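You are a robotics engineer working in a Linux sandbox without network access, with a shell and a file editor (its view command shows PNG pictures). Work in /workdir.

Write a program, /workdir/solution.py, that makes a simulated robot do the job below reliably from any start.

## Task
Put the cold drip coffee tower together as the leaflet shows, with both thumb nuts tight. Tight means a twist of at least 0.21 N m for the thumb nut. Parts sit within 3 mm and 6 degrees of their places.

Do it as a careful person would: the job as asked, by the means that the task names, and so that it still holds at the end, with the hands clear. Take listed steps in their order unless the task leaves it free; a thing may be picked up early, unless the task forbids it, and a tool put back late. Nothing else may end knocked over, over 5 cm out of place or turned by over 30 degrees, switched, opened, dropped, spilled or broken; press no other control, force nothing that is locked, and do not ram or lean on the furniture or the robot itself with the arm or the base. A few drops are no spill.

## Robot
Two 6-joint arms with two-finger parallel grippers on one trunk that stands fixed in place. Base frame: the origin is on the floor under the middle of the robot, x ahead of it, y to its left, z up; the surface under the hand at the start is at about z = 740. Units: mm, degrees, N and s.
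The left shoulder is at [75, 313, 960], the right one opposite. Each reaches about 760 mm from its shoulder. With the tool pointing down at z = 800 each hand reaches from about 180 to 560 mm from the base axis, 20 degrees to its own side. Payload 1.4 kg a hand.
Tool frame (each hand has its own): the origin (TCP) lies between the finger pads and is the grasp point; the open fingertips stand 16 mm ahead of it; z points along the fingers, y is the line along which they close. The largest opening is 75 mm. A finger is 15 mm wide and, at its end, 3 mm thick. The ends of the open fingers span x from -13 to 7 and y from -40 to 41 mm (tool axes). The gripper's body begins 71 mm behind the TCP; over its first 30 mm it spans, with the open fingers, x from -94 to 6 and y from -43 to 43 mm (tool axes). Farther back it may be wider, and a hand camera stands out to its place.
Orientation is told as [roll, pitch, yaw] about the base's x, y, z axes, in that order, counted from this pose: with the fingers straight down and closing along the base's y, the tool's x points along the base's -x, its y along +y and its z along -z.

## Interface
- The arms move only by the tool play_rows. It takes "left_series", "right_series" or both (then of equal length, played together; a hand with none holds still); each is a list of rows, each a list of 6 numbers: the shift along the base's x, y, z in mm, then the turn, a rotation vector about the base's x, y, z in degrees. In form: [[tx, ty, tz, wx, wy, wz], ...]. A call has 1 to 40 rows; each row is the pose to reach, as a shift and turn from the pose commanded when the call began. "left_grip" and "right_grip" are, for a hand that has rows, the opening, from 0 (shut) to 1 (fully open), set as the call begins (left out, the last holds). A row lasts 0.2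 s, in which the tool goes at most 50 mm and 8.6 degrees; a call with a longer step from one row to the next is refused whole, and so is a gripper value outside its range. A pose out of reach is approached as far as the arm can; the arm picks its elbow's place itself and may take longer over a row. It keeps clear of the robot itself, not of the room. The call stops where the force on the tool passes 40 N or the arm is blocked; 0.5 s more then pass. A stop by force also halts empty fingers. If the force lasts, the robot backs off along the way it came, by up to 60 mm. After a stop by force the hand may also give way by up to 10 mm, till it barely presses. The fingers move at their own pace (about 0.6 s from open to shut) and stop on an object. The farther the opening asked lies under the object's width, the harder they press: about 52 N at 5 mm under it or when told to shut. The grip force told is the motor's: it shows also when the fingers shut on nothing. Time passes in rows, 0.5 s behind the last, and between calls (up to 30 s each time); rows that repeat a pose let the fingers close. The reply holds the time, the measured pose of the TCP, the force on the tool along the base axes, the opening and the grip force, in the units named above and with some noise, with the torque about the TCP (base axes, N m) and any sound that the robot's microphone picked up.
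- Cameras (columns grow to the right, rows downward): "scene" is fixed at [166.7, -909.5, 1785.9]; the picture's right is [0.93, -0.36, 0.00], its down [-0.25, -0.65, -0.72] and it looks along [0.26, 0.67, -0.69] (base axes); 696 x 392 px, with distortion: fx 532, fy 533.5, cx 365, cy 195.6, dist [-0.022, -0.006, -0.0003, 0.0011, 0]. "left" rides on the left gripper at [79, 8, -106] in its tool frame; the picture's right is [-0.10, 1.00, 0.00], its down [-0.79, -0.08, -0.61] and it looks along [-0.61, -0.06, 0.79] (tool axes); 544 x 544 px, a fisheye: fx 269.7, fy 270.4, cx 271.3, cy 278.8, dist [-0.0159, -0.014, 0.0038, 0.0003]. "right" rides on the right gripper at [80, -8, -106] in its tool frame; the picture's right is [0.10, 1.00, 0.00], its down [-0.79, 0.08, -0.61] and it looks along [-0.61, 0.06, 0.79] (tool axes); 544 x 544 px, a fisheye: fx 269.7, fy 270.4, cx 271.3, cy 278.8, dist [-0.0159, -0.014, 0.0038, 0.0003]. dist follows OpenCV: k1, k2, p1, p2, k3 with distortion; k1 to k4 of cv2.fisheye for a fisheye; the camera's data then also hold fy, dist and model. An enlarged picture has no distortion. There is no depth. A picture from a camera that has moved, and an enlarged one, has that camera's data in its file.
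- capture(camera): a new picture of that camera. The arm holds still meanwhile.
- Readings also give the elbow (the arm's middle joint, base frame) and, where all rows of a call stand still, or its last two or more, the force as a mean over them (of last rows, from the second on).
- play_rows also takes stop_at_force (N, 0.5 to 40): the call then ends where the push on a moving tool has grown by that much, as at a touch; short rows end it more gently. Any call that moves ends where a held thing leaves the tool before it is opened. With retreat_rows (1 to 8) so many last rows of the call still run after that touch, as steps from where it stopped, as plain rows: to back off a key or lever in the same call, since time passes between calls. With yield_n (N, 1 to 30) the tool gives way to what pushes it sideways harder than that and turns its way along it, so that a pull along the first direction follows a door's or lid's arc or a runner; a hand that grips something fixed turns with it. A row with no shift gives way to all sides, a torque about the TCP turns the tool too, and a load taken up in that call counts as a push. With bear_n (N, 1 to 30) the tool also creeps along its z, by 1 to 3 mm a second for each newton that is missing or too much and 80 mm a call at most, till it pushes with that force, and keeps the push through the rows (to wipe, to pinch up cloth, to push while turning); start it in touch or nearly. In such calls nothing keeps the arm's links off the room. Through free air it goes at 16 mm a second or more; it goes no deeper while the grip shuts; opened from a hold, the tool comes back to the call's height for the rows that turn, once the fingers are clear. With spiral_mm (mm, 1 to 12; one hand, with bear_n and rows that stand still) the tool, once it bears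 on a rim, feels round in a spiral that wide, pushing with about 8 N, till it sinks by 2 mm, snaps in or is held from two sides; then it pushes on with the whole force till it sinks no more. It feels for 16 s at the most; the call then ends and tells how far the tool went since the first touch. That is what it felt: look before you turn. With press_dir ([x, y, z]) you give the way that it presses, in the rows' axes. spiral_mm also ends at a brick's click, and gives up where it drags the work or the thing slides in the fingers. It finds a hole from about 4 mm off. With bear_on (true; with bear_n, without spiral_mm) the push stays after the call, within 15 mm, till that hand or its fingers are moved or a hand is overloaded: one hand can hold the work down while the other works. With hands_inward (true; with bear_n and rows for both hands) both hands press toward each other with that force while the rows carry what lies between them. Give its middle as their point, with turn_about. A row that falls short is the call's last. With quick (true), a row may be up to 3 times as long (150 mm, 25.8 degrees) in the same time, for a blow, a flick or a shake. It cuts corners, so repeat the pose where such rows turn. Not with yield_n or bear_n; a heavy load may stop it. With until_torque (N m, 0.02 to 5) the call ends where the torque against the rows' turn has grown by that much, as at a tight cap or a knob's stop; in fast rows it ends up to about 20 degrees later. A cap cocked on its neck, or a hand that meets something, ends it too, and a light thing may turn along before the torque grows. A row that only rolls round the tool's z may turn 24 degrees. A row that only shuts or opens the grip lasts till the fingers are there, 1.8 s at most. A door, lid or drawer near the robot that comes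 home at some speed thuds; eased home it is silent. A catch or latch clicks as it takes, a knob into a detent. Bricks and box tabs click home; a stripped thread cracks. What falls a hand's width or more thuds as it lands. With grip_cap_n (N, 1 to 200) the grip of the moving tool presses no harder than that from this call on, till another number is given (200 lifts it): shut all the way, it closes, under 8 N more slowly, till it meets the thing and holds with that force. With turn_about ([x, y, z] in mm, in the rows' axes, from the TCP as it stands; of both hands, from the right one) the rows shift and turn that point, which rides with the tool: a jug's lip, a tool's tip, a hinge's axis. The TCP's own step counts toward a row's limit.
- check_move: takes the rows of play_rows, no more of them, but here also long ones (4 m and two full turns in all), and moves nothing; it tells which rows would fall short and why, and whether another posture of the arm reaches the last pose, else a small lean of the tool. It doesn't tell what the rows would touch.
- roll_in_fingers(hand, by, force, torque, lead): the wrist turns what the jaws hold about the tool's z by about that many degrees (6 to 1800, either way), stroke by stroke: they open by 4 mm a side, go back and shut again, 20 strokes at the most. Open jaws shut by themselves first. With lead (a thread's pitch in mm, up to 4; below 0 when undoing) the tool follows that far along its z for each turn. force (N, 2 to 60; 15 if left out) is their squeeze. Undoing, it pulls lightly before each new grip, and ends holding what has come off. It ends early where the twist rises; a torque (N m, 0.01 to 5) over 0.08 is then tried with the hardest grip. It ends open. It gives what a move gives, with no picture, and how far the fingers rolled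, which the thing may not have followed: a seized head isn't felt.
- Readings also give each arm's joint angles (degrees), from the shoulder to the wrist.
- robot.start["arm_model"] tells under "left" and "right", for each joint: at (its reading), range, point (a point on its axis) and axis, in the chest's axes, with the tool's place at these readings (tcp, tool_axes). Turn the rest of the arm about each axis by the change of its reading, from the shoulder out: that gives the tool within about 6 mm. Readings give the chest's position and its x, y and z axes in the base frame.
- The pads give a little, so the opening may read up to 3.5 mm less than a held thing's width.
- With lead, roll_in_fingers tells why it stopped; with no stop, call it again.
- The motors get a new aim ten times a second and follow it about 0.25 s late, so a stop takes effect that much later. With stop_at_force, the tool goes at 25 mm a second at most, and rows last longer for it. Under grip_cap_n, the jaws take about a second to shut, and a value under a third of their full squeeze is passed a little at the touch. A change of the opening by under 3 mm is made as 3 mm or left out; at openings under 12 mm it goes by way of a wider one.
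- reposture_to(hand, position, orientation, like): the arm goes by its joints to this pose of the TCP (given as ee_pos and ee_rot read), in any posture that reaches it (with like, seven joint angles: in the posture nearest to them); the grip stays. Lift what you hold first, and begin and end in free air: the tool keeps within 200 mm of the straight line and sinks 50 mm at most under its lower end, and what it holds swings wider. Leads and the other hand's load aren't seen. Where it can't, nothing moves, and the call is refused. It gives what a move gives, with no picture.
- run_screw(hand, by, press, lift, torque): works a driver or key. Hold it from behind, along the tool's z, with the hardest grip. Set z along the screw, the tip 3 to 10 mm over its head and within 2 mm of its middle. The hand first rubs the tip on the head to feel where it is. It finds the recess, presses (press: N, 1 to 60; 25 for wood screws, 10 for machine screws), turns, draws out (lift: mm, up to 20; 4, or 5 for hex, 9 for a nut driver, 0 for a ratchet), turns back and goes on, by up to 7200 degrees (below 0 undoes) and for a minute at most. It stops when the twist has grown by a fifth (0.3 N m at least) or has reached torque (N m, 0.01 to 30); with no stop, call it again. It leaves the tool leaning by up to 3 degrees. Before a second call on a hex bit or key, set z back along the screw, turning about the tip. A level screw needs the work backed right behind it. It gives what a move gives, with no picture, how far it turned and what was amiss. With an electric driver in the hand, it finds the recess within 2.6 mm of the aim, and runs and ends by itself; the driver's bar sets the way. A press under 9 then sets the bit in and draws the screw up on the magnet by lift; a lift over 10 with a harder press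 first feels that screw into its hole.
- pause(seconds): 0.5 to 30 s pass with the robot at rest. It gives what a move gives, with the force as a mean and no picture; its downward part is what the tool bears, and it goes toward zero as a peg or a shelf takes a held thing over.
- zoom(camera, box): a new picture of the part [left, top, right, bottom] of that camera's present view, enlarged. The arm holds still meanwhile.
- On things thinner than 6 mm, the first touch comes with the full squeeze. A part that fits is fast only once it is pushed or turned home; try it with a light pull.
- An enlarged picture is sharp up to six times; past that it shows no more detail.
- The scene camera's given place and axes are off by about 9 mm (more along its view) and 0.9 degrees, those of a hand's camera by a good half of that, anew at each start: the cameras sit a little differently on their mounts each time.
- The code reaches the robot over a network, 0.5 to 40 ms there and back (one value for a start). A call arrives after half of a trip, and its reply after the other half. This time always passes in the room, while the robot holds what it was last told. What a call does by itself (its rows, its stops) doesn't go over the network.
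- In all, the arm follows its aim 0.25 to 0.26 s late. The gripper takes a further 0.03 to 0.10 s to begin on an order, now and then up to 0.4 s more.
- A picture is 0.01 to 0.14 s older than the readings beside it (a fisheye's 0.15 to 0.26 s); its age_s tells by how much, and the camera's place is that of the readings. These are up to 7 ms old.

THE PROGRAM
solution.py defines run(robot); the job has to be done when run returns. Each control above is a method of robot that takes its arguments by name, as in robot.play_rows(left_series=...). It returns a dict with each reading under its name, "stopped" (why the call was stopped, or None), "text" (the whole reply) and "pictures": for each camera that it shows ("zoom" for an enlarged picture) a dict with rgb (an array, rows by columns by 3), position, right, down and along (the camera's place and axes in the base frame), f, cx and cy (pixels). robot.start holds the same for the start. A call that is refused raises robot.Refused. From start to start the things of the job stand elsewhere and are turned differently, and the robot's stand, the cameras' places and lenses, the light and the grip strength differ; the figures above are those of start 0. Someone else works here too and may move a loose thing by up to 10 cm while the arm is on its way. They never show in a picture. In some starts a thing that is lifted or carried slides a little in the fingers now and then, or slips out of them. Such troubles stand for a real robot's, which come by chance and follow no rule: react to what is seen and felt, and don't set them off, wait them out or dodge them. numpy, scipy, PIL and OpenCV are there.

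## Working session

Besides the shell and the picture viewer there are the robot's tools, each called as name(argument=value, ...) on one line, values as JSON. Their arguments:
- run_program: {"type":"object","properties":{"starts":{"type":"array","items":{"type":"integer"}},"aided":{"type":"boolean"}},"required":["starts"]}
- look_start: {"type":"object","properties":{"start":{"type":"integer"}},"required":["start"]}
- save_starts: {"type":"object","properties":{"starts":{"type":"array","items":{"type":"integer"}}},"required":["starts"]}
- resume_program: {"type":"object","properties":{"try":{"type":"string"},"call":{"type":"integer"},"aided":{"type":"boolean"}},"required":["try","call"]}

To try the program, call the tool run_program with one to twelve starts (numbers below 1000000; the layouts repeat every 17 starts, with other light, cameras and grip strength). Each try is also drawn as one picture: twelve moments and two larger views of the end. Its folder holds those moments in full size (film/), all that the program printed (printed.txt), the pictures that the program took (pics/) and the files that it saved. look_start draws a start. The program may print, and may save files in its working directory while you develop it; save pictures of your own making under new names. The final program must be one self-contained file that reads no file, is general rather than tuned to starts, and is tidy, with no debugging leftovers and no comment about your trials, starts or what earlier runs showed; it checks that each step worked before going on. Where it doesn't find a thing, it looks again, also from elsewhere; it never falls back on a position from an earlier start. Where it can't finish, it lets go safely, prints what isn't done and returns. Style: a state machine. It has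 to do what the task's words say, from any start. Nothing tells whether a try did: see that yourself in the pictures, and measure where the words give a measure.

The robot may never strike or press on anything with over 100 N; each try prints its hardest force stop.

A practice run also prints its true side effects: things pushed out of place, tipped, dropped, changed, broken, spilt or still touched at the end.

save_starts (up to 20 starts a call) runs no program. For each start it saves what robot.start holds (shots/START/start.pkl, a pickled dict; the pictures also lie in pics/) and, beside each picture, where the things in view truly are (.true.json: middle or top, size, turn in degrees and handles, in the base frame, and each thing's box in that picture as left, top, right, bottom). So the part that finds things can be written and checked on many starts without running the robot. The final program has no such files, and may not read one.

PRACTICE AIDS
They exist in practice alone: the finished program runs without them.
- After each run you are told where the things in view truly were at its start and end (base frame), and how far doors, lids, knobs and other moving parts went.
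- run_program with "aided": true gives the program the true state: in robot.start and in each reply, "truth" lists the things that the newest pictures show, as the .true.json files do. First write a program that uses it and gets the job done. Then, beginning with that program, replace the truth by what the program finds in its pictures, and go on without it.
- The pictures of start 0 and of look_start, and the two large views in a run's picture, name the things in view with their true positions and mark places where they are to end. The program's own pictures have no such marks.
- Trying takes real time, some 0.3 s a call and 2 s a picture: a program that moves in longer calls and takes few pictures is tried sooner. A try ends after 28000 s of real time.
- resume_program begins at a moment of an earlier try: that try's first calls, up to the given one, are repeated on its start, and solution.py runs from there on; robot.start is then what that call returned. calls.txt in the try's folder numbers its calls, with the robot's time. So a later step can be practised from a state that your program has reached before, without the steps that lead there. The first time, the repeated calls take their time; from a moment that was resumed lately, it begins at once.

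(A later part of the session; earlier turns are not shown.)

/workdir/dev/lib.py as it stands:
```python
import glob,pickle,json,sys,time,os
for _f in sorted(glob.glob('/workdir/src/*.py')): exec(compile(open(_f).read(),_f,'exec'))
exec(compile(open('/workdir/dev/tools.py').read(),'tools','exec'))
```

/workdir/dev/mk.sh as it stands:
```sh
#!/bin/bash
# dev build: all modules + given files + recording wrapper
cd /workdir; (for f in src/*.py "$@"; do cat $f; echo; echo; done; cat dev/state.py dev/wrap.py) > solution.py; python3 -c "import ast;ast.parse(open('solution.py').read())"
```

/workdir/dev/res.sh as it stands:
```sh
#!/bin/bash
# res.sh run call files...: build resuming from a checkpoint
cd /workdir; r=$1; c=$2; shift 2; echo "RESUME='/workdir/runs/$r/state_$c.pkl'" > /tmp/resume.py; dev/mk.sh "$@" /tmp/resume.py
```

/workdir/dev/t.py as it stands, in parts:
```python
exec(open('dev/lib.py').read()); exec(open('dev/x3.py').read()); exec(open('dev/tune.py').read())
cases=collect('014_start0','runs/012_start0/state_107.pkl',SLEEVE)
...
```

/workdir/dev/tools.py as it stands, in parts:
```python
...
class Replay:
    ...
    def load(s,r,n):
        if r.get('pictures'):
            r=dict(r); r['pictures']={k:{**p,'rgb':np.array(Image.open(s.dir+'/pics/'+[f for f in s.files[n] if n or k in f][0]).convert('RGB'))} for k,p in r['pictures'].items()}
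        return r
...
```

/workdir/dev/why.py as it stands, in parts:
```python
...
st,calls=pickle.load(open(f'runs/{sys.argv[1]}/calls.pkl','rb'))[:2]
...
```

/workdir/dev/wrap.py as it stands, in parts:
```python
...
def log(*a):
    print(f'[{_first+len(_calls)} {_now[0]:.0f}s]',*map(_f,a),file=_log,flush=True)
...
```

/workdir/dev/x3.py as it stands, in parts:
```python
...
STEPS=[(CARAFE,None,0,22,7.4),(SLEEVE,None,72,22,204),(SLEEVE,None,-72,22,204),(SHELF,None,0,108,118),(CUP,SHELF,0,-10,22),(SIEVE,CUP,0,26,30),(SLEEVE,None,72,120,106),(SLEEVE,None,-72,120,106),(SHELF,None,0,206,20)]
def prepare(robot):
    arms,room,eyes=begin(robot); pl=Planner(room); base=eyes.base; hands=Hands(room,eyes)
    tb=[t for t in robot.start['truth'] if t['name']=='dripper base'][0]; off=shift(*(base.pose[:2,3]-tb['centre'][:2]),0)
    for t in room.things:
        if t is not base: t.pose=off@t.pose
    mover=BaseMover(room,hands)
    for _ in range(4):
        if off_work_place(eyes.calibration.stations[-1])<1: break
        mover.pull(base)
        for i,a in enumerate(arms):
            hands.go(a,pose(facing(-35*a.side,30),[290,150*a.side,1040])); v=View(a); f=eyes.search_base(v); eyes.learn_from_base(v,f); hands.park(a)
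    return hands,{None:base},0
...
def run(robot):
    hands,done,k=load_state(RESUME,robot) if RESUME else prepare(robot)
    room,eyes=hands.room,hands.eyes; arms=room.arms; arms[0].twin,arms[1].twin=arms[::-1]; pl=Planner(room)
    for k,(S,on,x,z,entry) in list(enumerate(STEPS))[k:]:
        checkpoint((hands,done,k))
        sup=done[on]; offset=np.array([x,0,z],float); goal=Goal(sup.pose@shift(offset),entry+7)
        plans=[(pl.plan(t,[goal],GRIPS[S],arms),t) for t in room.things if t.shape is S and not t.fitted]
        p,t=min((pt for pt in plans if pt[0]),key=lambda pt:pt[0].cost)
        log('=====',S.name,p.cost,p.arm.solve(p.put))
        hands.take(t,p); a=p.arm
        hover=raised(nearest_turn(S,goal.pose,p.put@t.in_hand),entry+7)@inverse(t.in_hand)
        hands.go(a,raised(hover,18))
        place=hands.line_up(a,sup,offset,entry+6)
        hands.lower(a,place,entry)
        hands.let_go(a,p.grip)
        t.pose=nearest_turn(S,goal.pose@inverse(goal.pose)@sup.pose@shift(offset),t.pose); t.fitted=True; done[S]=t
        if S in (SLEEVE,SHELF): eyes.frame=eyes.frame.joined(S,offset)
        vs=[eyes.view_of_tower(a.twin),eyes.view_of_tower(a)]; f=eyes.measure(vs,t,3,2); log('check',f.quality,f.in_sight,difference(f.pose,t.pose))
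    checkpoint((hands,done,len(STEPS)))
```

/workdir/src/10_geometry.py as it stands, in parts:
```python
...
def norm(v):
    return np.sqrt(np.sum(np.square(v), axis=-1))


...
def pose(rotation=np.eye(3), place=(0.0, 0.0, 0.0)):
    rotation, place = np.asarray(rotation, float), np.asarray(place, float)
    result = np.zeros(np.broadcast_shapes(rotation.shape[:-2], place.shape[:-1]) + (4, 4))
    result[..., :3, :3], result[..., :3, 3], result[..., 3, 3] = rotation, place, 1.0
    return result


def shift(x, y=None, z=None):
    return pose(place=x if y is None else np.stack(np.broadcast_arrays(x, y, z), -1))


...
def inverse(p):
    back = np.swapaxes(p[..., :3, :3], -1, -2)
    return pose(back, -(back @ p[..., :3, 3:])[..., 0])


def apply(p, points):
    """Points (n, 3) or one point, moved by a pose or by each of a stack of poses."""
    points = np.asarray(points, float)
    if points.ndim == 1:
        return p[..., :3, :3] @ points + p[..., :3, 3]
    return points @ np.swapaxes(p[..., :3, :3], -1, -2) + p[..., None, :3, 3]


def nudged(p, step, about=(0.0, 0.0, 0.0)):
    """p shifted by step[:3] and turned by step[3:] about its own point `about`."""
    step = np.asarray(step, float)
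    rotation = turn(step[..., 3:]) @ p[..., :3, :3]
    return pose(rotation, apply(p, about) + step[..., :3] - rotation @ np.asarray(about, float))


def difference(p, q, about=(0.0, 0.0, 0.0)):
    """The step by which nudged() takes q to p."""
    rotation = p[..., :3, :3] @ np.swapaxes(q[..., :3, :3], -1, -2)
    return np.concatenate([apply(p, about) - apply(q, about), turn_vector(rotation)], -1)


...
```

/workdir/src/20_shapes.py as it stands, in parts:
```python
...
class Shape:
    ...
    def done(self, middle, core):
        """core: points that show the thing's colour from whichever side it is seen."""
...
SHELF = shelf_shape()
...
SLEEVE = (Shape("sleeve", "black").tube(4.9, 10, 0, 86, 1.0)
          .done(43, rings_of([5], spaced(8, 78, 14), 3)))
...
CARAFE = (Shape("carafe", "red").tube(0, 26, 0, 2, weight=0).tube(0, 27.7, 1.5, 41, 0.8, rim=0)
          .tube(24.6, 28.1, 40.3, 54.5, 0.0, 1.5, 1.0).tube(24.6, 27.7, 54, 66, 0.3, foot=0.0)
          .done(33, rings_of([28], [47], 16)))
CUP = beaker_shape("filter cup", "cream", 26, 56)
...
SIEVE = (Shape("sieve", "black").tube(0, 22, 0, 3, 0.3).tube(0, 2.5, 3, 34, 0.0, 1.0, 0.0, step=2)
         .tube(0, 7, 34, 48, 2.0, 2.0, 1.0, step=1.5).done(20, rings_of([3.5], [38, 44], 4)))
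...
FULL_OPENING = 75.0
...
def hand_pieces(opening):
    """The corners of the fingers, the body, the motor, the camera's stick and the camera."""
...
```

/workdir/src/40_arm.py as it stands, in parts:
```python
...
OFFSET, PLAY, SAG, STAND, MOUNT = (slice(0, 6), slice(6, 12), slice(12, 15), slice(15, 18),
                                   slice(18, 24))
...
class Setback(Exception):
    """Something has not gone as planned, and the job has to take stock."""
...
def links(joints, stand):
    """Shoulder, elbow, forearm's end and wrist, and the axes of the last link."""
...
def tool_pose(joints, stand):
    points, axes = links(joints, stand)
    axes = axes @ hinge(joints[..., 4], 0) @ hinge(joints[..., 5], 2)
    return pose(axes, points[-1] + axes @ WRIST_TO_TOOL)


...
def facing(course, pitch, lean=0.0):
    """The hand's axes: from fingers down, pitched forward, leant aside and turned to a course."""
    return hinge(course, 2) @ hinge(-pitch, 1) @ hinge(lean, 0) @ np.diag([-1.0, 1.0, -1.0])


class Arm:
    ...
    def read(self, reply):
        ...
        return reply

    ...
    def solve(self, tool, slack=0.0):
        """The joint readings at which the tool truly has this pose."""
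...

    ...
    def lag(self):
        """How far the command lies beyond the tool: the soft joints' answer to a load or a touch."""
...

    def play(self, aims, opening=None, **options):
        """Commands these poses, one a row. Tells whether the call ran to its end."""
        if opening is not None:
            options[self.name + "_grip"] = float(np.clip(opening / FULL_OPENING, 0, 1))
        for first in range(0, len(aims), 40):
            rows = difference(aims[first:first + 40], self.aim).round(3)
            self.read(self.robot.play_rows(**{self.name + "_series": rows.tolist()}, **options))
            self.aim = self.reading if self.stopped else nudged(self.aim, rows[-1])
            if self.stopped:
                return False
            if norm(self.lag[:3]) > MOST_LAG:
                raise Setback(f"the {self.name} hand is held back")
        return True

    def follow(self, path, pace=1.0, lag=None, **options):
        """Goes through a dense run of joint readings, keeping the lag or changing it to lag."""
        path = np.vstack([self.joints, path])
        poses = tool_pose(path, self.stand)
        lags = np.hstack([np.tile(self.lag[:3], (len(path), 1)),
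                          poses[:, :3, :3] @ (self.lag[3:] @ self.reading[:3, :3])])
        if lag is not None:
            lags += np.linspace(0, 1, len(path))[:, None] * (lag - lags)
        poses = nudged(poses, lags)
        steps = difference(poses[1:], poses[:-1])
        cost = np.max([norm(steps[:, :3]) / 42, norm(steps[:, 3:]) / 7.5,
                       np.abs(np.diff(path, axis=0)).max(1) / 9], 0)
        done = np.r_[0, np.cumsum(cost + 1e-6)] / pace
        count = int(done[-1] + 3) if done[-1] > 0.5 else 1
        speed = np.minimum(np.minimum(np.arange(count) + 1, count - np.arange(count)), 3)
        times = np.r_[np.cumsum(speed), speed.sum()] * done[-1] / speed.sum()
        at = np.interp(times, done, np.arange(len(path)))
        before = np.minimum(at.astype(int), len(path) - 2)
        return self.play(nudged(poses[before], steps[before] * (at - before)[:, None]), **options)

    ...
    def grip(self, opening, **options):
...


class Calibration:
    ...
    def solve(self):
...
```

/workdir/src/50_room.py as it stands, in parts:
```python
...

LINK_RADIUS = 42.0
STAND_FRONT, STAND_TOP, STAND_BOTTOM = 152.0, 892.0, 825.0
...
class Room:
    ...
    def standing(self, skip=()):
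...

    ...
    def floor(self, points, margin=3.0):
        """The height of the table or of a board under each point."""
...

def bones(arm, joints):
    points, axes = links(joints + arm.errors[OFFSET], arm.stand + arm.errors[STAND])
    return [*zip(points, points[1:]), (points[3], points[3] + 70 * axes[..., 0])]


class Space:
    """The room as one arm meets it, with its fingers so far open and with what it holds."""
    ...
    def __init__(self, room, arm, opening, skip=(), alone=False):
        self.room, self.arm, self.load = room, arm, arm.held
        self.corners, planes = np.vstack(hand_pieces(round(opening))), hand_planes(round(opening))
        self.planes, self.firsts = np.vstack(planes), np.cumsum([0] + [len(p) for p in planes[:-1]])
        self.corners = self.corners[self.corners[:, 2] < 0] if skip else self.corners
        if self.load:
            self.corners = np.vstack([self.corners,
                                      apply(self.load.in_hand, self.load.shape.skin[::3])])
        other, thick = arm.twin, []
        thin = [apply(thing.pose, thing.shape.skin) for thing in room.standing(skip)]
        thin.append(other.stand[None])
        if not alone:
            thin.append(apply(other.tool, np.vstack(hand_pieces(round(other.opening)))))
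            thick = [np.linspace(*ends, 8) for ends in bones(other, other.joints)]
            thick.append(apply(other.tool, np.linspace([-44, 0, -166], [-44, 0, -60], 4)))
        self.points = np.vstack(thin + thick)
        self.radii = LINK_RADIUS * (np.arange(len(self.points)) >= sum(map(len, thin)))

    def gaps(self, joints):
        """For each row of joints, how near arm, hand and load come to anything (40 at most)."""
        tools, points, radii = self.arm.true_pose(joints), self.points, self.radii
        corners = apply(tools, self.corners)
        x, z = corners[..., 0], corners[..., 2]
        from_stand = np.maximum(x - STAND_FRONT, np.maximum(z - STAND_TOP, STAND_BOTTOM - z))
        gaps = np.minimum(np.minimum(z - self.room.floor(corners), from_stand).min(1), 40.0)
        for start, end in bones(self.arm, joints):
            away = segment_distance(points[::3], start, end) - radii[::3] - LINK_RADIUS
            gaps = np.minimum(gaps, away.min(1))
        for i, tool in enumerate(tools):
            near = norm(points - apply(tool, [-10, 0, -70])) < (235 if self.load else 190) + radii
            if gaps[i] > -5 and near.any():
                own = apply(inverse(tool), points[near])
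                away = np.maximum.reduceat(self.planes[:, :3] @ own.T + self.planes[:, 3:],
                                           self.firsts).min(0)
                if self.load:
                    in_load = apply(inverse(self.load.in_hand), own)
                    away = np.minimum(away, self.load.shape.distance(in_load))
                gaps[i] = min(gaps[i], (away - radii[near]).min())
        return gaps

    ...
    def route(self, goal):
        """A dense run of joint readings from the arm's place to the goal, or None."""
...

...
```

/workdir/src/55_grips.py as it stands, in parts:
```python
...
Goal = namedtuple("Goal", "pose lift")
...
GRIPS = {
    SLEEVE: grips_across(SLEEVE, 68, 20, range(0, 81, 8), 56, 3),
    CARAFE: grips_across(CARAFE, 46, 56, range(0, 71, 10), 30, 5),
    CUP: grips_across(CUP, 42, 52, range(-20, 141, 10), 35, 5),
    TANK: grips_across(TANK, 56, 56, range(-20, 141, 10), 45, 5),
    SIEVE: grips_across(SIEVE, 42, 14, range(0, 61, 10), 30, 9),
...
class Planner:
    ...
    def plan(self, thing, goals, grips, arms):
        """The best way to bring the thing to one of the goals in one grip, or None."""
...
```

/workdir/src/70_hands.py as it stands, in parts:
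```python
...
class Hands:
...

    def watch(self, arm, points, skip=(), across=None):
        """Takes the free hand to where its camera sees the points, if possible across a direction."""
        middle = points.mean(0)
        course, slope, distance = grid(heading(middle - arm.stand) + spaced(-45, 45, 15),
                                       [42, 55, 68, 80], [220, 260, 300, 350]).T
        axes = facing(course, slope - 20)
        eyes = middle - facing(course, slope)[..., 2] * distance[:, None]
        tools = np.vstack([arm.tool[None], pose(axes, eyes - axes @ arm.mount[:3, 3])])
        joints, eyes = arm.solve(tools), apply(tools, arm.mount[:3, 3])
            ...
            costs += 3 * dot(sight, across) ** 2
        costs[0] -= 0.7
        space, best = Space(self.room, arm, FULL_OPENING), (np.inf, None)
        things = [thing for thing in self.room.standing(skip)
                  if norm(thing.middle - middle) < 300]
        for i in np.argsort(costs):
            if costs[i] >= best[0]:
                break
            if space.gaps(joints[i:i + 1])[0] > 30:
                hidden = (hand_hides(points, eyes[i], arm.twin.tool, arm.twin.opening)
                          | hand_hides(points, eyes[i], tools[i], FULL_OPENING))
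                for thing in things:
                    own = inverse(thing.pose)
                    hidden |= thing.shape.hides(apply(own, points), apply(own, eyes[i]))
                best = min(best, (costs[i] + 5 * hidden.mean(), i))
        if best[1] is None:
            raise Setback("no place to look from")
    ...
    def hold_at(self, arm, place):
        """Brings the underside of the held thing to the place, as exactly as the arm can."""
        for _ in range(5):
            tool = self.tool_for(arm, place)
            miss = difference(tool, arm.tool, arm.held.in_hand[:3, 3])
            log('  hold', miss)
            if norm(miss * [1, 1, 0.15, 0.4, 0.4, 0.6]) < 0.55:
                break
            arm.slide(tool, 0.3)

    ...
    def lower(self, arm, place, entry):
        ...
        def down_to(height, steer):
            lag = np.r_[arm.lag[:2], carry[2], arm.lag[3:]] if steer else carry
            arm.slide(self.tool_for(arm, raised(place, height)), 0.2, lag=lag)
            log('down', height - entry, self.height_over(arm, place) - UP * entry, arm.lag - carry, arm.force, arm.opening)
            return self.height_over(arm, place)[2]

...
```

```bash
cd /workdir; python3 - <<'E'
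import re
p='src/50_room.py'; s=open(p).read()
s=s.replace('''def bones(arm, joints):
    points, axes = links(joints + arm.errors[OFFSET], arm.stand + arm.errors[STAND])
    return [*zip(points, points[1:]), (points[3], points[3] + 70 * axes[..., 0])]
''','''def bones(joints, stand):
    points, axes = links(joints, stand)
    return [*zip(points, points[1:]), (points[3], points[3] + 70 * axes[..., 0])]


def true_bones(arm, joints):
    return bones(joints + arm.errors[OFFSET], arm.stand + arm.errors[STAND])


def from_stand(points):
    """How far points are from the beam that carries the arms."""
    x, z = points[..., 0], points[..., 2]
    return np.hypot((x - STAND_FRONT).clip(0), np.maximum(z - STAND_TOP, STAND_BOTTOM - z).clip(0))
''')
s=s.replace("bones(other, other.joints)","true_bones(other, other.joints)").replace("in bones(self.arm, joints)","in true_bones(self.arm, joints)")
s=s.replace('''        x, z = corners[..., 0], corners[..., 2]
        from_stand = np.maximum(x - STAND_FRONT, np.maximum(z - STAND_TOP, STAND_BOTTOM - z))
        gaps = np.minimum(np.minimum(z - self.room.floor(corners), from_stand).min(1), 40.0)
''','''        gaps = (corners[..., 2] - self.room.floor(corners)).min(1).clip(None, 40)
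        gaps = np.minimum(gaps, self.from_body(joints))
''')
s=s.replace('''    def gaps(self, joints):''','''    def from_body(self, joints):
        """What is left of the distance that the robot keeps between a hand and itself."""
        stand = self.arm.stand
        corners, limbs = apply(tool_pose(joints, stand), self.corners), bones(joints, stand)
        upper_arm = np.linspace(*limbs[0], 6, axis=1)
        return np.min([from_stand(corners).min(1) - 22, corners[..., 0].min(1) - 70,
                       norm(corners[:, :, None] - upper_arm[:, None]).min((1, 2)) - 60]
                      + [from_stand(end) - LINK_RADIUS for _, end in limbs[1:]], 0)

    def gaps(self, joints):''')
open(p,'w').write(s)

p='src/40_arm.py'; s=open(p).read()
s=s.replace('''        """Commands these poses, one a row. Tells whether the call ran to its end."""''','''        """Commands these poses, one a row. Tells whether the call ran to its end.

        A stop is a setback unless the options ask for one.
        """''')
s=s.replace('''            if self.stopped:
                return False
''','''            if self.stopped and "until_torque" in options:
                return False
            if self.stopped:
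                raise Setback(f"the {self.name} hand was stopped")
''')
open(p,'w').write(s)

p='src/70_hands.py'; s=open(p).read()
a=s.index('    def go('); b=s.index('    def watch(')
s=s[:a]+'''    def travel(self, arm, joints, opening):
        """Takes a free way, if there is one. Empty fingers close before it and open after it."""
        narrow = min(arm.opening, opening)
        path = Space(self.room, arm, narrow).route(joints)
        if path is not None:
            arm.follow(path, opening=None if arm.held else narrow)
            if opening > narrow + 3:
                arm.grip(opening)
        return path is not None

    def go(self, arm, tool, opening=None):
        """Takes the hand to a pose; the other one makes room if it has to."""
        joints, opening = arm.solve(tool), opening or arm.opening
        gap, gap_alone = (Space(self.room, arm, opening, alone=alone).gaps(joints[None])[0]
                          for alone in (False, True))
        if gap < min(25, gap_alone) or not self.travel(arm, joints, opening):
            self.park(arm.twin)
            if not self.travel(arm, joints, opening):
                raise Setback("there is no free way")

    def park(self, arm):
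        parking = pose(facing(0, 20), [370, 330 * arm.side, 1020])
        if norm(difference(parking, arm.tool)) > 20:
            if not self.travel(arm, arm.solve(parking), arm.opening if arm.held else FULL_OPENING):
                raise Setback("there is no free way")

'''+s[b:]
open(p,'w').write(s)

p='dev/x3.py'; s=open(p).read()
a=s.index('STEPS=['); b=s.index('def prepare')
s=s[:a]+'''STEPS=[(CARAFE,None,0,22,7.4),(SLEEVE,None,72,22,204),(SLEEVE,None,72,22,204),(SHELF,None,0,108,118),(CUP,SHELF,0,-10,22),(SIEVE,CUP,0,26,30),(SLEEVE,None,72,120,106),(SLEEVE,None,72,120,106),(SHELF,None,0,206,20)]
'''+s[b:]
s=s.replace('''sup=done[on]; offset=np.array([x,0,z],float); goal=Goal(sup.pose@shift(offset),entry+7)
        plans=[(pl.plan(t,[goal],GRIPS[S],arms),t) for t in room.things if t.shape is S and not t.fitted]
        p,t=min((pt for pt in plans if pt[0]),key=lambda pt:pt[0].cost)
''','''sup=done[on]; goals=[Goal(sup.pose@shift(xx,0,z),entry+7) for xx in {x,-x}]
        goals=[g for g in goals if not any(t.fitted and t.shape is S and norm(t.pose[:3,3]-g.pose[:3,3])<10 for t in room.things)]
        plans=[(pl.plan(t,goals,GRIPS[S],arms),t) for t in room.things if t.shape is S and not t.fitted]
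        p,t=min((pt for pt in plans if pt[0]),key=lambda pt:pt[0].cost); goal=p.goal; offset=(inverse(sup.pose)@goal.pose)[:3,3]
''')
open(p,'w').write(s)
E
dev/res.sh 019_start0 135 dev/x3.py; cat dev/log.sh dev/see.py
```

```text
#!/bin/bash
# last run's log from line $1 on, without tracebacks' bodies
d=${3:-$(ls -d /workdir/runs/* | tail -1)}; echo $d; grep -v '^  ' $d/log.txt | sed -n "${1:-1},${2:-\$}p" | sed 's/  */ /g; s/\[ /[/g; s/ \]/]/g' | cut -c1-170
# see.py x.py run from to [size]: replays and shows the refits
exec(open('dev/lib.py').read()); exec(open(sys.argv[1]).read())
ONLY=os.environ.get('ONLY'); lo,hi,size=(list(map(int,sys.argv[3:]))+[330])[:3]; rp=replay_from(sys.argv[2],lo); ims=[]; _r=Eyes.refit
def refit(self,view,thing,*a,**k):
    f=_r(self,view,thing,*a,**k); views=[view]
    if lo<=(rp.i+rp.first)<=hi:
        S=self.frame if thing is self.base else thing.shape
        if not ONLY or ONLY in S.name: ims.extend(label(crop(view,S,f.pose,size),f'{(rp.i+rp.first)} {S.name} {f.quality:.2f} {view.arm.name}') for view in views)
    if (rp.i+rp.first)>hi: raise EOFError
    return f
Eyes.refit=refit
try: run(rp)
except Exception as e: print(repr(e))
sheet(ims,1320//size)
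```

resume_program(try="019_start0", call=135, aided=true)

```text
start 0: the program ran to its end; ended at 373 s after 249 calls; force stops 0; side effects: none; picture: runs/024_start0/film.png
truly, at the start (base frame, mm): dripper base middle [457.0, -9.0, 853.0], turned 156.0 degrees; pillar sleeve middle [468.0, 311.0, 791.0], turned -89.0 degrees; pillar sleeve middle [451.0, -326.0, 791.0], turned -88.0 degrees; dripper shelf middle [708.0, 332.0, 753.0], turned 107.0 degrees; pillar sleeve middle [469.0, 241.0, 791.0], turned -89.0 degrees; pillar sleeve middle [449.0, -256.0, 791.0], turned -88.0 degrees; dripper shelf middle [569.0, 243.0, 754.0], turned -90.0 degrees; small carafe middle [560.0, -350.0, 781.0], turned -39.0 degrees; filter cup middle [541.0, -180.0, 776.0], turned -85.0 degrees; coffee sieve middle [589.0, -251.0, 772.0], turned -88.0 degrees; dripper tank middle [665.0, -161.0, 789.0], turned -121.0 degrees; knobbed lid middle [506.0, -262.0, 763.0], turned 4.0 degrees; thumb nut middle [447.0, 177.0, 756.0], turned 152.0 degrees; thumb nut middle [650.0, -234.0, 756.0], turned -11.0 degrees; dripper cup board middle [549.0, -253.0, 753.0], turned -88.0 degrees
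truly, at the end (base frame, mm): dripper base middle [333.0, 7.0, 853.0], turned 94.0 degrees; pillar sleeve middle [329.0, 79.0, 805.0], turned -143.0 degrees; pillar sleeve middle [451.0, -326.0, 791.0], turned -88.0 degrees; dripper shelf middle [708.0, 332.0, 753.0], turned 107.0 degrees; pillar sleeve middle [337.0, -65.0, 805.0], turned 180.0 degrees; pillar sleeve middle [449.0, -256.0, 791.0], turned -88.0 degrees; dripper shelf middle [333.0, 7.0, 854.0], turned -87.0 degrees; small carafe middle [334.0, 8.0, 795.0], turned -37.0 degrees; filter cup middle [541.0, -180.0, 776.0], turned -85.0 degrees; coffee sieve middle [589.0, -251.0, 772.0], turned -88.0 degrees; dripper tank middle [665.0, -161.0, 789.0], turned -121.0 degrees; knobbed lid middle [506.0, -262.0, 763.0], turned 4.0 degrees; thumb nut middle [447.0, 177.0, 756.0], turned 152.0 degrees; thumb nut middle [650.0, -234.0, 756.0], turned -11.0 degrees; dripper cup board middle [549.0, -253.0, 753.0], turned -88.0 degrees; dripper frame board middle [569.0, 244.0, 753.0], turned -89.0 degrees
<run_path>.Setback: the right hand was stopped
```

```bash
cd /workdir; dev/log.sh 1 | grep -v "hold\|base [lr]\|tower"; tail -22 runs/024_start0/log.txt | cut -c1-150 | grep -v "\^"
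```

```text
/workdir/runs/024_start0
[135 0s] ===== sleeve 7.19 [-47.6 31.5 142.6 -66.7 16.8 3.1]
[138 153s] take sleeve left pitch 72.0 0.75 1.0 [5.9 0.3 -4.7 0.1 -0. -1.4] [-23.8 31.5 148.3 -66.8 -43.6 -20.1]
[141 158s] gripped 17.7 [0.5 -0.8 0.2 0.1 0.1 -0.2] [0.7 -0.5 0.2 -0.1 -0.2 -0.]
[144 169s] watch right [6.15, 61] [165.9 -206.7 1054.1] 111.39
[153 172s] held [0.84, 0.75] [0.72, 0.69] [-1.1 3.6 -0.1 3.4 1.] [0.7 -1.6 -0.3] [-1.5 -1.3 0.3] 17.7
[153 172s] line up [0.1 -5.4 -17.2 -3.3 -1.7 0.]
[164 177s] held [0.81, 0.81] [0.72, 0.63] [0.5 -0. -0.3 -0.4 -0.7] [0.3 -0.5 0.1] [0.2 0.2 -0.3] 17.7
[164 177s] line up [1.2 -1.6 0.8 0.1 0.3 -0.]
[177 182s] held [0.81, 0.83] [0.72, 0.64] [-0.3 2.2 0.2 0.5 -0.5] [1.1 -2.9 -0.1] [-0.1 -0.1 0.1] 17.7
[177 182s] line up [-0.3 0.4 1.2 -0.6 0.1 0.]
[178 185s] down 3 [-0.2 2.4 2.9] [1. -0.7 0.3 -0.3 -0. 0.3] [0.6 0. 0.5] 17.7
[179 186s] down 0 [-1.1 1.4 3.4] [1.4 -1.3 -3.3 -0.1 0.3 0.3] [-0.4 -0.3 0.3] 17.7
[180 187s] down -4 [-1.3 0.5 -1.] [0.6 -1.8 -3.1 0.2 0.3 0.1] [-0.8 -0.8 0.] 17.7
[181 189s] down -9 [-1.6 0.9 -1.5] [0.1 -2.2 -7.6 0.7 0.4 0.1] [-0.9 1.7 2.8] 17.7
[182 190s] down 0.52 [-0. 2.5 -3.1] [-0. -1.4 3.5 -0.2 -0.2 0.1] [-0.2 0.5 -2.] 17.7
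[183 199s] stirred [-0.2 2.2 -4.] [0.4 -1.9 -3. 0.1 0.1 0.1]
[184 200s] down -9 [-0. 2.5 -5.4] [0.6 -2. -3.7 0.2 0.1 -0.1] [-0.9 0.7 0.3] 17.7
[186 202s] down -14 [0.1 1. -9.2] [0.3 -1.8 -4.9 0.3 0.5 -0.1] [-0.5 0.6 0.6] 18.2
[187 203s] down -19 [0.1 1. -15.1] [0.1 -1.8 -4. 0.2 0.4 -0.] [0.4 -0.5 0.6] 18.2
[188 205s] down -26 [0.2 0.6 -22.6] [-0.2 -1.6 -3.6 0.2 0.4 -0.1] [0.6 -0.6 0.7] 18.2
[189 207s] down -70.5 [-0.7 0.2 -65.3] [-0.1 -0.8 -5.3 0.5 0.6 -0.] [-0.5 -0.6 1.2] 18.2
[190 210s] down -115.0 [-1.1 -0.3 -110.9] [-0.3 -0.1 -4.3 0.5 0.5 -0.] [-0.3 -0.5 0.9] 18.2
[191 212s] down -159.5 [-2.2 -0.1 -153.9] [-0.4 0.5 -5.7 0.8 0.7 0.2] [-0.1 -0.3 0.6] 18.2
[192 215s] down -209 [-3.4 -0.3 -200.] [1.3 1.8 -8.9 1.3 0.9 0.4] [-0.7 -1. 2.1] 18.2
[193 217s] down -198.03 [-2.9 2. -194.7] [2.4 1.8 -3.3 0.8 0.4 0.7] [0.3 -1.7 -2.3] 18.2
[194 225s] stirred [-2.9 2.6 -200.2] [3.2 1.7 -6. 0.9 0.5 1.1]
[195 227s] down -209 [-2.7 3.2 -201.7] [3.1 1.7 -7.5 1. 0.1 0.8] [-0.9 -0.8 1.3] 18.2
[196 228s] seated [-3.1 3.3 1.9] [3. 2.2 -5.3 0.9 -0.1 0.2] [-2.4 1.8 4.7]
[208 231s] check 0.75 0.72 [0.2 -0.7 0.3 -0.5 0.4 0.1]
[208 231s] ===== sleeve 7.35 [-19.2 21.6 157.4 -59.2 51.9 22.9]
[211 242s] take sleeve left pitch 72.0 0.74 1.0 [3. 2.6 -2.7 -0.4 -1.5 -2.9] [16.3 31.4 149. -67.2 41. 14.1]
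[215 248s] gripped 18.2 [-0.4 0.9 0.7 0.3 -0.2 0.2] [0.1 0.3 -0.1 0. -0. 0.1]
[217 253s] watch right [6.66, 45] [156. -61.4 1055.8] 120.72
[228 255s] held [0.87, 0.73] [0.71, 0.8] [2. -4. -1.5 0.2 -0.2] [-1.3 4.4 0.8] [0.2 1.1 -2.] 18.2
[228 255s] line up [-2.4 -2.6 -24.2 -0.2 0.7 0.]
[239 258s] held [0.86, 0.81] [0.71, 0.74] [0.1 2.3 0.7 1.4 -0.3] [-0.3 2. 0.1] [0.8 1. -0.8] 18.2
[239 258s] line up [0.2 1.8 1.5 -1.1 -0.5 -0.]
[254 264s] held [0.87, 0.8] [0.71, 0.8] [0.7 -0.3 -0.1 0.6 -0.5] [-0.6 3.4 0.2] [0.8 1. -1.] 18.2
[254 264s] line up [-1.8 0.2 -0.4 -0.2 0.5 0.]
[266 267s] held [0.85, 0.84] [0.71, 0.79] [0.6 0.1 -0.1 0.2 -0.6] [-0.6 3.5 0.3] [1. 1. -0.8] 18.2
[266 267s] line up [-1. -0.6 1.1 -0. -0.1 -0.]
[272 273s] down 3 [-0.1 -1.7 6.2] [-1.2 -0.1 -3.1 0.2 0.3 -0.1] [-0.3 -0.1 0.7] 18.2
[273 274s] down 0 [0.1 0.1 3.5] [-1.2 -0.4 -3.4 0.2 0.4 0.] [1.2 1.2 1.2] 18.2
[274 276s] down -4 [0.3 0.5 -1.3] [-0.6 -0.5 -2.8 0.1 0.3 -0.] [-0.4 -0.1 0.9] 18.2
[275 277s] down -9 [0.2 0.1 -6.1] [-0.4 -0.4 -3. 0. 0.2 0.] [0.1 0. 1.1] 18.2
[277 280s] down -14 [-1.2 0.2 -8.7] [-0.3 0.2 -5.3 0.2 0.2 0.3] [-0.5 -0.7 1.5] 18.7
[278 281s] down -19 [-1. 0.9 -16.8] [0.6 0.8 -2.3 0.1 -0.2 0.1] [0. -1.5 0.2] 18.7
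[279 283s] down -26 [-0.6 1. -22.7] [0.8 0.6 -3.4 0. -0.2 0.1] [0.6 0.1 -0.2] 18.7
[280 285s] down -70.5 [-0.5 0.8 -67.7] [0.5 0.6 -2.9 -0. -0.2 0.1] [-0.8 0.2 0.5] 18.7
[281 288s] down -115.0 [-1.4 0.9 -111.1] [1. 1. -4. 0.4 0.1 0.3] [-0.1 -0.6 1.3] 18.7
[282 291s] down -159.5 [-1.2 0.7 -155.9] [0.5 1.2 -3.7 0.1 -0. 0.3] [0. 0. 0.6] 18.5
[283 295s] down -209 [-1.7 0.3 -204.9] [0.4 1.7 -4.2 0.1 0.3 0.5] [-0.5 -1.2 1.2] 18.5
[284 296s] seated [-2.6 0.2 -1.] [0.5 2. -2.4 0.6 0.5 0.1] [0.2 0.4 3.4]
[296 299s] check 0.8 0.84 [0.4 -1.6 0.8 -0. -0.1 1.1]
[296 299s] ===== shelf 4.15 [-49.6 21.4 104.9 32.3 -10. -23.8]
[299 304s] take shelf left pitch 22.0 0.79 0.99 [5.3 -0.5 -3.2 -0. -0.4 -0.7] [-5.9 52. 78.3 28.5 7. 19.6]
[306 317s] gripped 25.2 [0.2 -0.8 0.8 -0.2 0. -0.] [0.1 0.5 0.1 0.1 0.2 0.]
[309 327s] watch right [5.81, 78] [215.7 -221.7 1028.7] 87.71
[320 330s] held [0.76, 0.8] [0.77, 0.84] [-0.2 1.7 0.7 -0. 0.4] [0.4 -0.2 -0.2] [0.4 1. -0.2] 25.5
[320 330s] line up [-4.2 -1.6 -23. -1.1 0.9 -0.6]
[332 336s] held [0.77, 0.76] [0.77, 0.79] [1.6 -1.1 -1.6 -0.1 -0.3] [-1.4 0.8 1.3] [0. 0.3 -0.2] 25.5
[332 336s] line up [-2.3 -1.4 0.1 0.1 0. -0.3]
[345 340s] held [0.78, 0.77] [0.77, 0.83] [-1.4 0.6 0.7 -0.2 0.] [-0.2 0.2 0.7] [0.4 1.6 -0.7] 25.7
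[345 340s] line up [2.4 0.1 0.9 -0.4 -0.1 -0.2]
[360 346s] held [0.78, 0.8] [0.78, 0.8] [0.1 -0.2 -0.5 0. -0.1] [-0.5 0.4 1.1] [-0. 0.8 -0.6] 26.0
[360 346s] line up [-0.2 -0.3 2.6 -0.2 0.2 0.2]
[361 349s] down 3 [-1.1 1.3 3.6] [-0.3 -0.3 -0.6 0.3 -0.2 -0.1] [-2.3 3.1 -2.9] 26.0
[362 350s] down 0 [0.6 -0.4 0.5] [-0.5 -0.8 -0.5 0.2 -0.1 -0.3] [-3.4 5.1 -3.7] 26.0
[363 351s] down -4 [-0.8 0.1 -3.] [-1.1 -0.7 -0.9 0.1 0.3 -0.3] [-1.8 3.4 -3.] 26.0
[364 355s] down -9 [-1.2 0.7 -8.] [-2.4 -1.2 -1.1 0.2 0.3 -0.5] [-3.5 3.9 -3.1] 26.0
[365 356s] down -14 [-1.3 0.4 -12.6] [0.1 0.9 -1.3 0.3 0.1 0.] [-0.7 0.9 -1.8] 26.0
[366 358s] down -19 [-0.6 -0.3 -18.] [-1.5 -0.6 -0.9 0.2 0.1 -0.2] [1.1 -2.7 -0.8] 26.3
[367 359s] down -26 [-0.4 -0.3 -24.] [-0.6 -0. -1.8 0.3 0.2 -0.2] [0.5 -1.6 -1.5] 26.3
[368 362s] down -56.67 [0.1 -0.8 -54.9] [-1.2 -0.6 -1.7 0.2 0.2 -0.3] [-3.8 3.3 -3.6] 26.3
[369 364s] down -87.33 [-0.6 -0.3 -83.6] [-0.5 0.3 -3.8 0.5 0.3 -0.] [2.1 -2.4 0.] 26.3
[370 366s] down -123 [-0. -1.2 -117.4] [-1.4 -0.4 -5.6 0.5 0.5 -0.4] [-3.3 2.7 1.5] 26.5
[371 367s] seated [-1.1 -1. 0.9] [-1. 1.1 -3.9 0.3 0.4 0.1] [3.1 -3.9 2.6]
[383 370s] check 0.83 0.58 [0.3 0.2 0.3 -0. -0.4 0.1]
[383 370s] ===== filter cup 4.7 [55.6 19.5 103.6 33.3 24. 48.8]
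[384 374s] Traceback (most recent call last):
<run_path>.Setback: the right hand was stopped

  File "solution.py", line 1899, in run
    try: _run(_Recorder(robot))
  File "solution.py", line 1845, in run
    hands.take(t,p); a=p.arm
  File "solution.py", line 1571, in take
    self.go(arm, raised(drawn_back(plan.take @ shift(grip.retreat), 10), 15), grip.opening)
  File "solution.py", line 1524, in go
    if gap < min(25, gap_alone) or not self.travel(arm, joints, opening):
  File "solution.py", line 1514, in travel
    arm.follow(path, opening=None if arm.held else narrow)
  File "solution.py", line 967, in follow
    return self.play(nudged(poses[before], steps[before] * (at - before)[:, None]), **options)
  File "solution.py", line 944, in play
    raise Setback(f"the {self.name} hand was stopped")
<run_path>.Setback: the right hand was stopped
```

```bash
cd /workdir; cat dev/why.py; python3 - <<'E'
import pickle
s,c=pickle.load(open('runs/024_start0/calls.pkl','rb'))
n,kw,r=c[-1]; print(r['text'][:900]); print(len(kw['right_series']),kw['right_series'][0],kw['right_series'][-1])
for n,kw,r in c[::-1][1:]:
    if 'right_ee_pos' in r: print(r['right_ee_pos'],r['right_ee_rot'],r['right_joint angles']); break
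E
```

```text
exec(open('dev/lib.py').read())
st,calls=pickle.load(open(f'runs/{sys.argv[1]}/calls.pkl','rb'))[:2]
for i,(n,k,r) in enumerate(calls,1):
    if isinstance(r,str): print(i,r[:200]); continue
    for h in('left','right'):
        key=h+' hand out of reach, approached as far as the arm can'
        if key in r or (r.get('stopped') and h+'_series' in k): print(i,h,len(k.get(h+'_series',[])),r[h+'_ee_pos'],r[h+'_joint angles'],r.get(key),r['stopped'])
t: 373.5
left_ee_pos: [325.0, 6.4, 886.0]
left_ee_rot: [-0.3, -22.7, -24.7]
left_force: [0.3, -0.2, -0.8]
left_moment: [-0.01, 0.0, 0.01]
left_opening: 12.5
left_gripper_force: 0.0
left_joint angles: [49.2, 19.7, 0.0, 103.2, 36.2, 98.9, 22.8]
left_elbow: [130.8, 217.0, 1209.1]
right_ee_pos: [365.2, -105.0, 1022.0]
right_ee_rot: [3.6, -52.7, 43.1]
right_force: [1.4, -0.6, 0.8]
right_moment: [0.0, 0.01, 0.05]
right_opening: 74.9
right_gripper_force: 0.1
right_joint angles: [26.1, -14.7, 0.0, 121.0, 22.9, 73.0, -10.7]
right_elbow: [18.2, -321.0, 1215.1]
right hand out of reach, approached as far as the arm can: row 5 (row 5: the arm would meet the other arm; short by 39.0 mm and 7.0 degrees)
right joints allow a turn about the tool's z of: [0.0, -70.0]
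chest position: [-0.0, 0.0, 960.2]
chest axes: [[1.0, 0.0, 0.0], [0.0, 1.0, 0.0], [0.0, 0.0, 1.0]]
12 [10.495, -0.645, -2.777, -0.727, 1.094, -1.921] [242.946, -87.187, -195.371, -17.381, 23.924, -47.118]
[273.3, -92.6, 1059.4] [-3.6, -62.9, 65.7] [32.2, -35.8, 0.0, 131.0, 25.2, 64.1, -16.2]
```

```bash
cd /workdir; python3 - <<'E'
p='src/50_room.py'; s=open(p).read()
a=s.index('        other, thick = arm.twin, []'); b=s.index('    def from_body')
s=s[:a]+'''        other = arm.twin
        balls = [(apply(thing.pose, thing.shape.skin), 0) for thing in room.standing(skip)]
        balls.append((other.stand[None], LINK_RADIUS))
        if not alone:
            balls.append((apply(other.tool, np.vstack(hand_pieces(round(other.opening)))), BETWEEN_ARMS))
            limbs = true_bones(other, other.joints) + [apply(other.tool, [[-44, 0, -166], [-44, 0, -60]])]
            balls += [(np.linspace(*ends, 9), LINK_RADIUS + BETWEEN_ARMS) for ends in limbs]
            if other.held:
                balls.append((apply(other.tool @ other.held.in_hand, other.held.shape.skin), 10))
        self.points = np.vstack([points for points, _ in balls])
        self.radii = np.concatenate([np.full(len(points), radius) for points, radius in balls])

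'''+s[b:]
s=s.replace("LINK_RADIUS = 42.0","LINK_RADIUS, BETWEEN_ARMS = 42.0, 22.0")
open(p,'w').write(s)

p='src/40_arm.py'; s=open(p).read()
s=s.replace('''    def follow(self, path, pace=1.0, lag=None, **options):
        """Goes through a dense run of joint readings, keeping the lag or changing it to lag."""
''','''    def may_play(self, aims):
        rows = difference(aims[::len(aims) // 41 + 1], self.aim).round(3).tolist()
        return "fall short" not in self.robot.check_move(**{self.name + "_series": rows})["text"]

    def follow(self, path, pace=1.0, lag=None, **options):
        return self.play(self.aims_along(path, pace, lag), **options)

    def aims_along(self, path, pace=1.0, lag=None):
        """The rows for a dense run of joint readings, keeping the lag or changing it to lag."""
''')
s=s.replace("        return self.play(nudged(poses[before], steps[before] * (at - before)[:, None]), **options)","        return nudged(poses[before], steps[before] * (at - before)[:, None])")
open(p,'w').write(s)

p='src/70_hands.py'; s=open(p).read()
s=s.replace('''        if path is not None:
            arm.follow(path, opening=None if arm.held else narrow)
            if opening > narrow + 3:
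                arm.grip(opening)
        return path is not None
''','''        if path is None or not arm.may_play(arm.aims_along(path)):
            return False
        arm.follow(path, opening=None if arm.held else narrow)
        if opening > narrow + 3:
            arm.grip(opening)
        return True
''')
s=s.replace("space.gaps(joints[i:i + 1])[0] > 30","space.gaps(joints[i:i + 1])[0] > 18")
s=s.replace("            log('  hold', miss)\n","")
s=s.replace("            log('down', height","            log('  down', height")
open(p,'w').write(s)
E
cat > dev/log.sh <<'E'
#!/bin/bash
# log.sh [from] [to] [run]: the log without detail lines
d=${3:-$(ls -d /workdir/runs/* | tail -1)}; echo $d; grep -v '^  \|s\]   \|s\] base [lr]\|s\] tower\|^$' $d/log.txt | sed -n "${1:-1},${2:-\$}p" | sed 's/  */ /g; s/\[ /[/g; s/ \]/]/g; s/-0\.\([] ]\)/0\1/g; s/\.\([] ]\)/\1/g' | cut -c1-170
E
ls runs/024_start0/*.pkl; dev/res.sh 024_start0 383 dev/x3.py; cat runs/024_start0/calls.txt | tail -3
```

```text
runs/024_start0/calls.pkl
runs/024_start0/state_135.pkl
runs/024_start0/state_208.pkl
runs/024_start0/state_296.pkl
runs/024_start0/state_383.pkl
382 370.7 s zoom
383 370.8 s zoom
384 373.5 s play_rows
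```

resume_program(try="024_start0", call=383, aided=true)

```text
start 0: the program ran to its end; ended at 392 s after 12 calls; force stops 1, the hardest at 42 N; side effects: drip cup is still touched; picture: runs/025_start0/film.png
truly, at the start (base frame, mm): dripper base middle [457.0, -9.0, 853.0], turned 156.0 degrees; pillar sleeve middle [468.0, 311.0, 791.0], turned -89.0 degrees; pillar sleeve middle [451.0, -326.0, 791.0], turned -88.0 degrees; dripper shelf middle [708.0, 332.0, 753.0], turned 107.0 degrees; pillar sleeve middle [469.0, 241.0, 791.0], turned -89.0 degrees; pillar sleeve middle [449.0, -256.0, 791.0], turned -88.0 degrees; dripper shelf middle [569.0, 243.0, 754.0], turned -90.0 degrees; small carafe middle [560.0, -350.0, 781.0], turned -39.0 degrees; filter cup middle [541.0, -180.0, 776.0], turned -85.0 degrees; coffee sieve middle [589.0, -251.0, 772.0], turned -88.0 degrees; dripper tank middle [665.0, -161.0, 789.0], turned -121.0 degrees; knobbed lid middle [506.0, -262.0, 763.0], turned 4.0 degrees; thumb nut middle [447.0, 177.0, 756.0], turned 152.0 degrees; thumb nut middle [650.0, -234.0, 756.0], turned -11.0 degrees; dripper cup board middle [549.0, -253.0, 753.0], turned -88.0 degrees
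truly, at the end (base frame, mm): dripper base middle [328.0, 8.0, 853.0], turned 90.0 degrees; pillar sleeve middle [329.0, 80.0, 805.0], turned -145.0 degrees; pillar sleeve middle [451.0, -326.0, 791.0], turned -88.0 degrees; dripper shelf middle [708.0, 332.0, 753.0], turned 107.0 degrees; pillar sleeve middle [317.0, -162.0, 749.0], turned 56.0 degrees; pillar sleeve middle [449.0, -256.0, 791.0], turned -88.0 degrees; dripper shelf middle [334.0, 9.0, 963.0], turned -85.0 degrees; small carafe middle [329.0, 8.0, 795.0], turned -40.0 degrees; filter cup middle [535.0, -179.0, 810.0], turned -84.0 degrees; coffee sieve middle [589.0, -251.0, 772.0], turned -88.0 degrees; dripper tank middle [665.0, -161.0, 789.0], turned -121.0 degrees; knobbed lid middle [506.0, -262.0, 763.0], turned 4.0 degrees; thumb nut middle [447.0, 177.0, 756.0], turned 152.0 degrees; thumb nut middle [650.0, -234.0, 756.0], turned -11.0 degrees; dripper cup board middle [549.0, -253.0, 753.0], turned -88.0 degrees; leaflet middle [871.0, -90.0, 873.0], turned -93.0 degrees
<run_path>.Setback: the left hand is held back
```

```bash
cd /workdir; dev/log.sh 1; d=$(ls -d runs/* | tail -1); tail -2 $d/calls.txt; ls $d/*.pkl
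```

```text
/workdir/runs/025_start0
[383 0s] ===== filter cup 4.7 [55.6 19.5 103.6 33.3 24 48.8]
[387 380s] take filter cup right pitch 30.0 0.69 1.0 [-2.3 -0.9 -4.2 0.1 0 10] [14.9 38.9 97.4 9.5 0.3 0]
[392 387s] gripped 50.4 [0.1 -1 0.4 -0.1 -0.2 0.1] [0.2 -0.5 0.6 -0.2 -0.1 -0.1]
[395 392s] Traceback (most recent call last):
<run_path>.Setback: the left hand is held back
394 389.0 s check_move
395 392.3 s play_rows
runs/025_start0/calls.pkl
runs/025_start0/state_383.pkl
```

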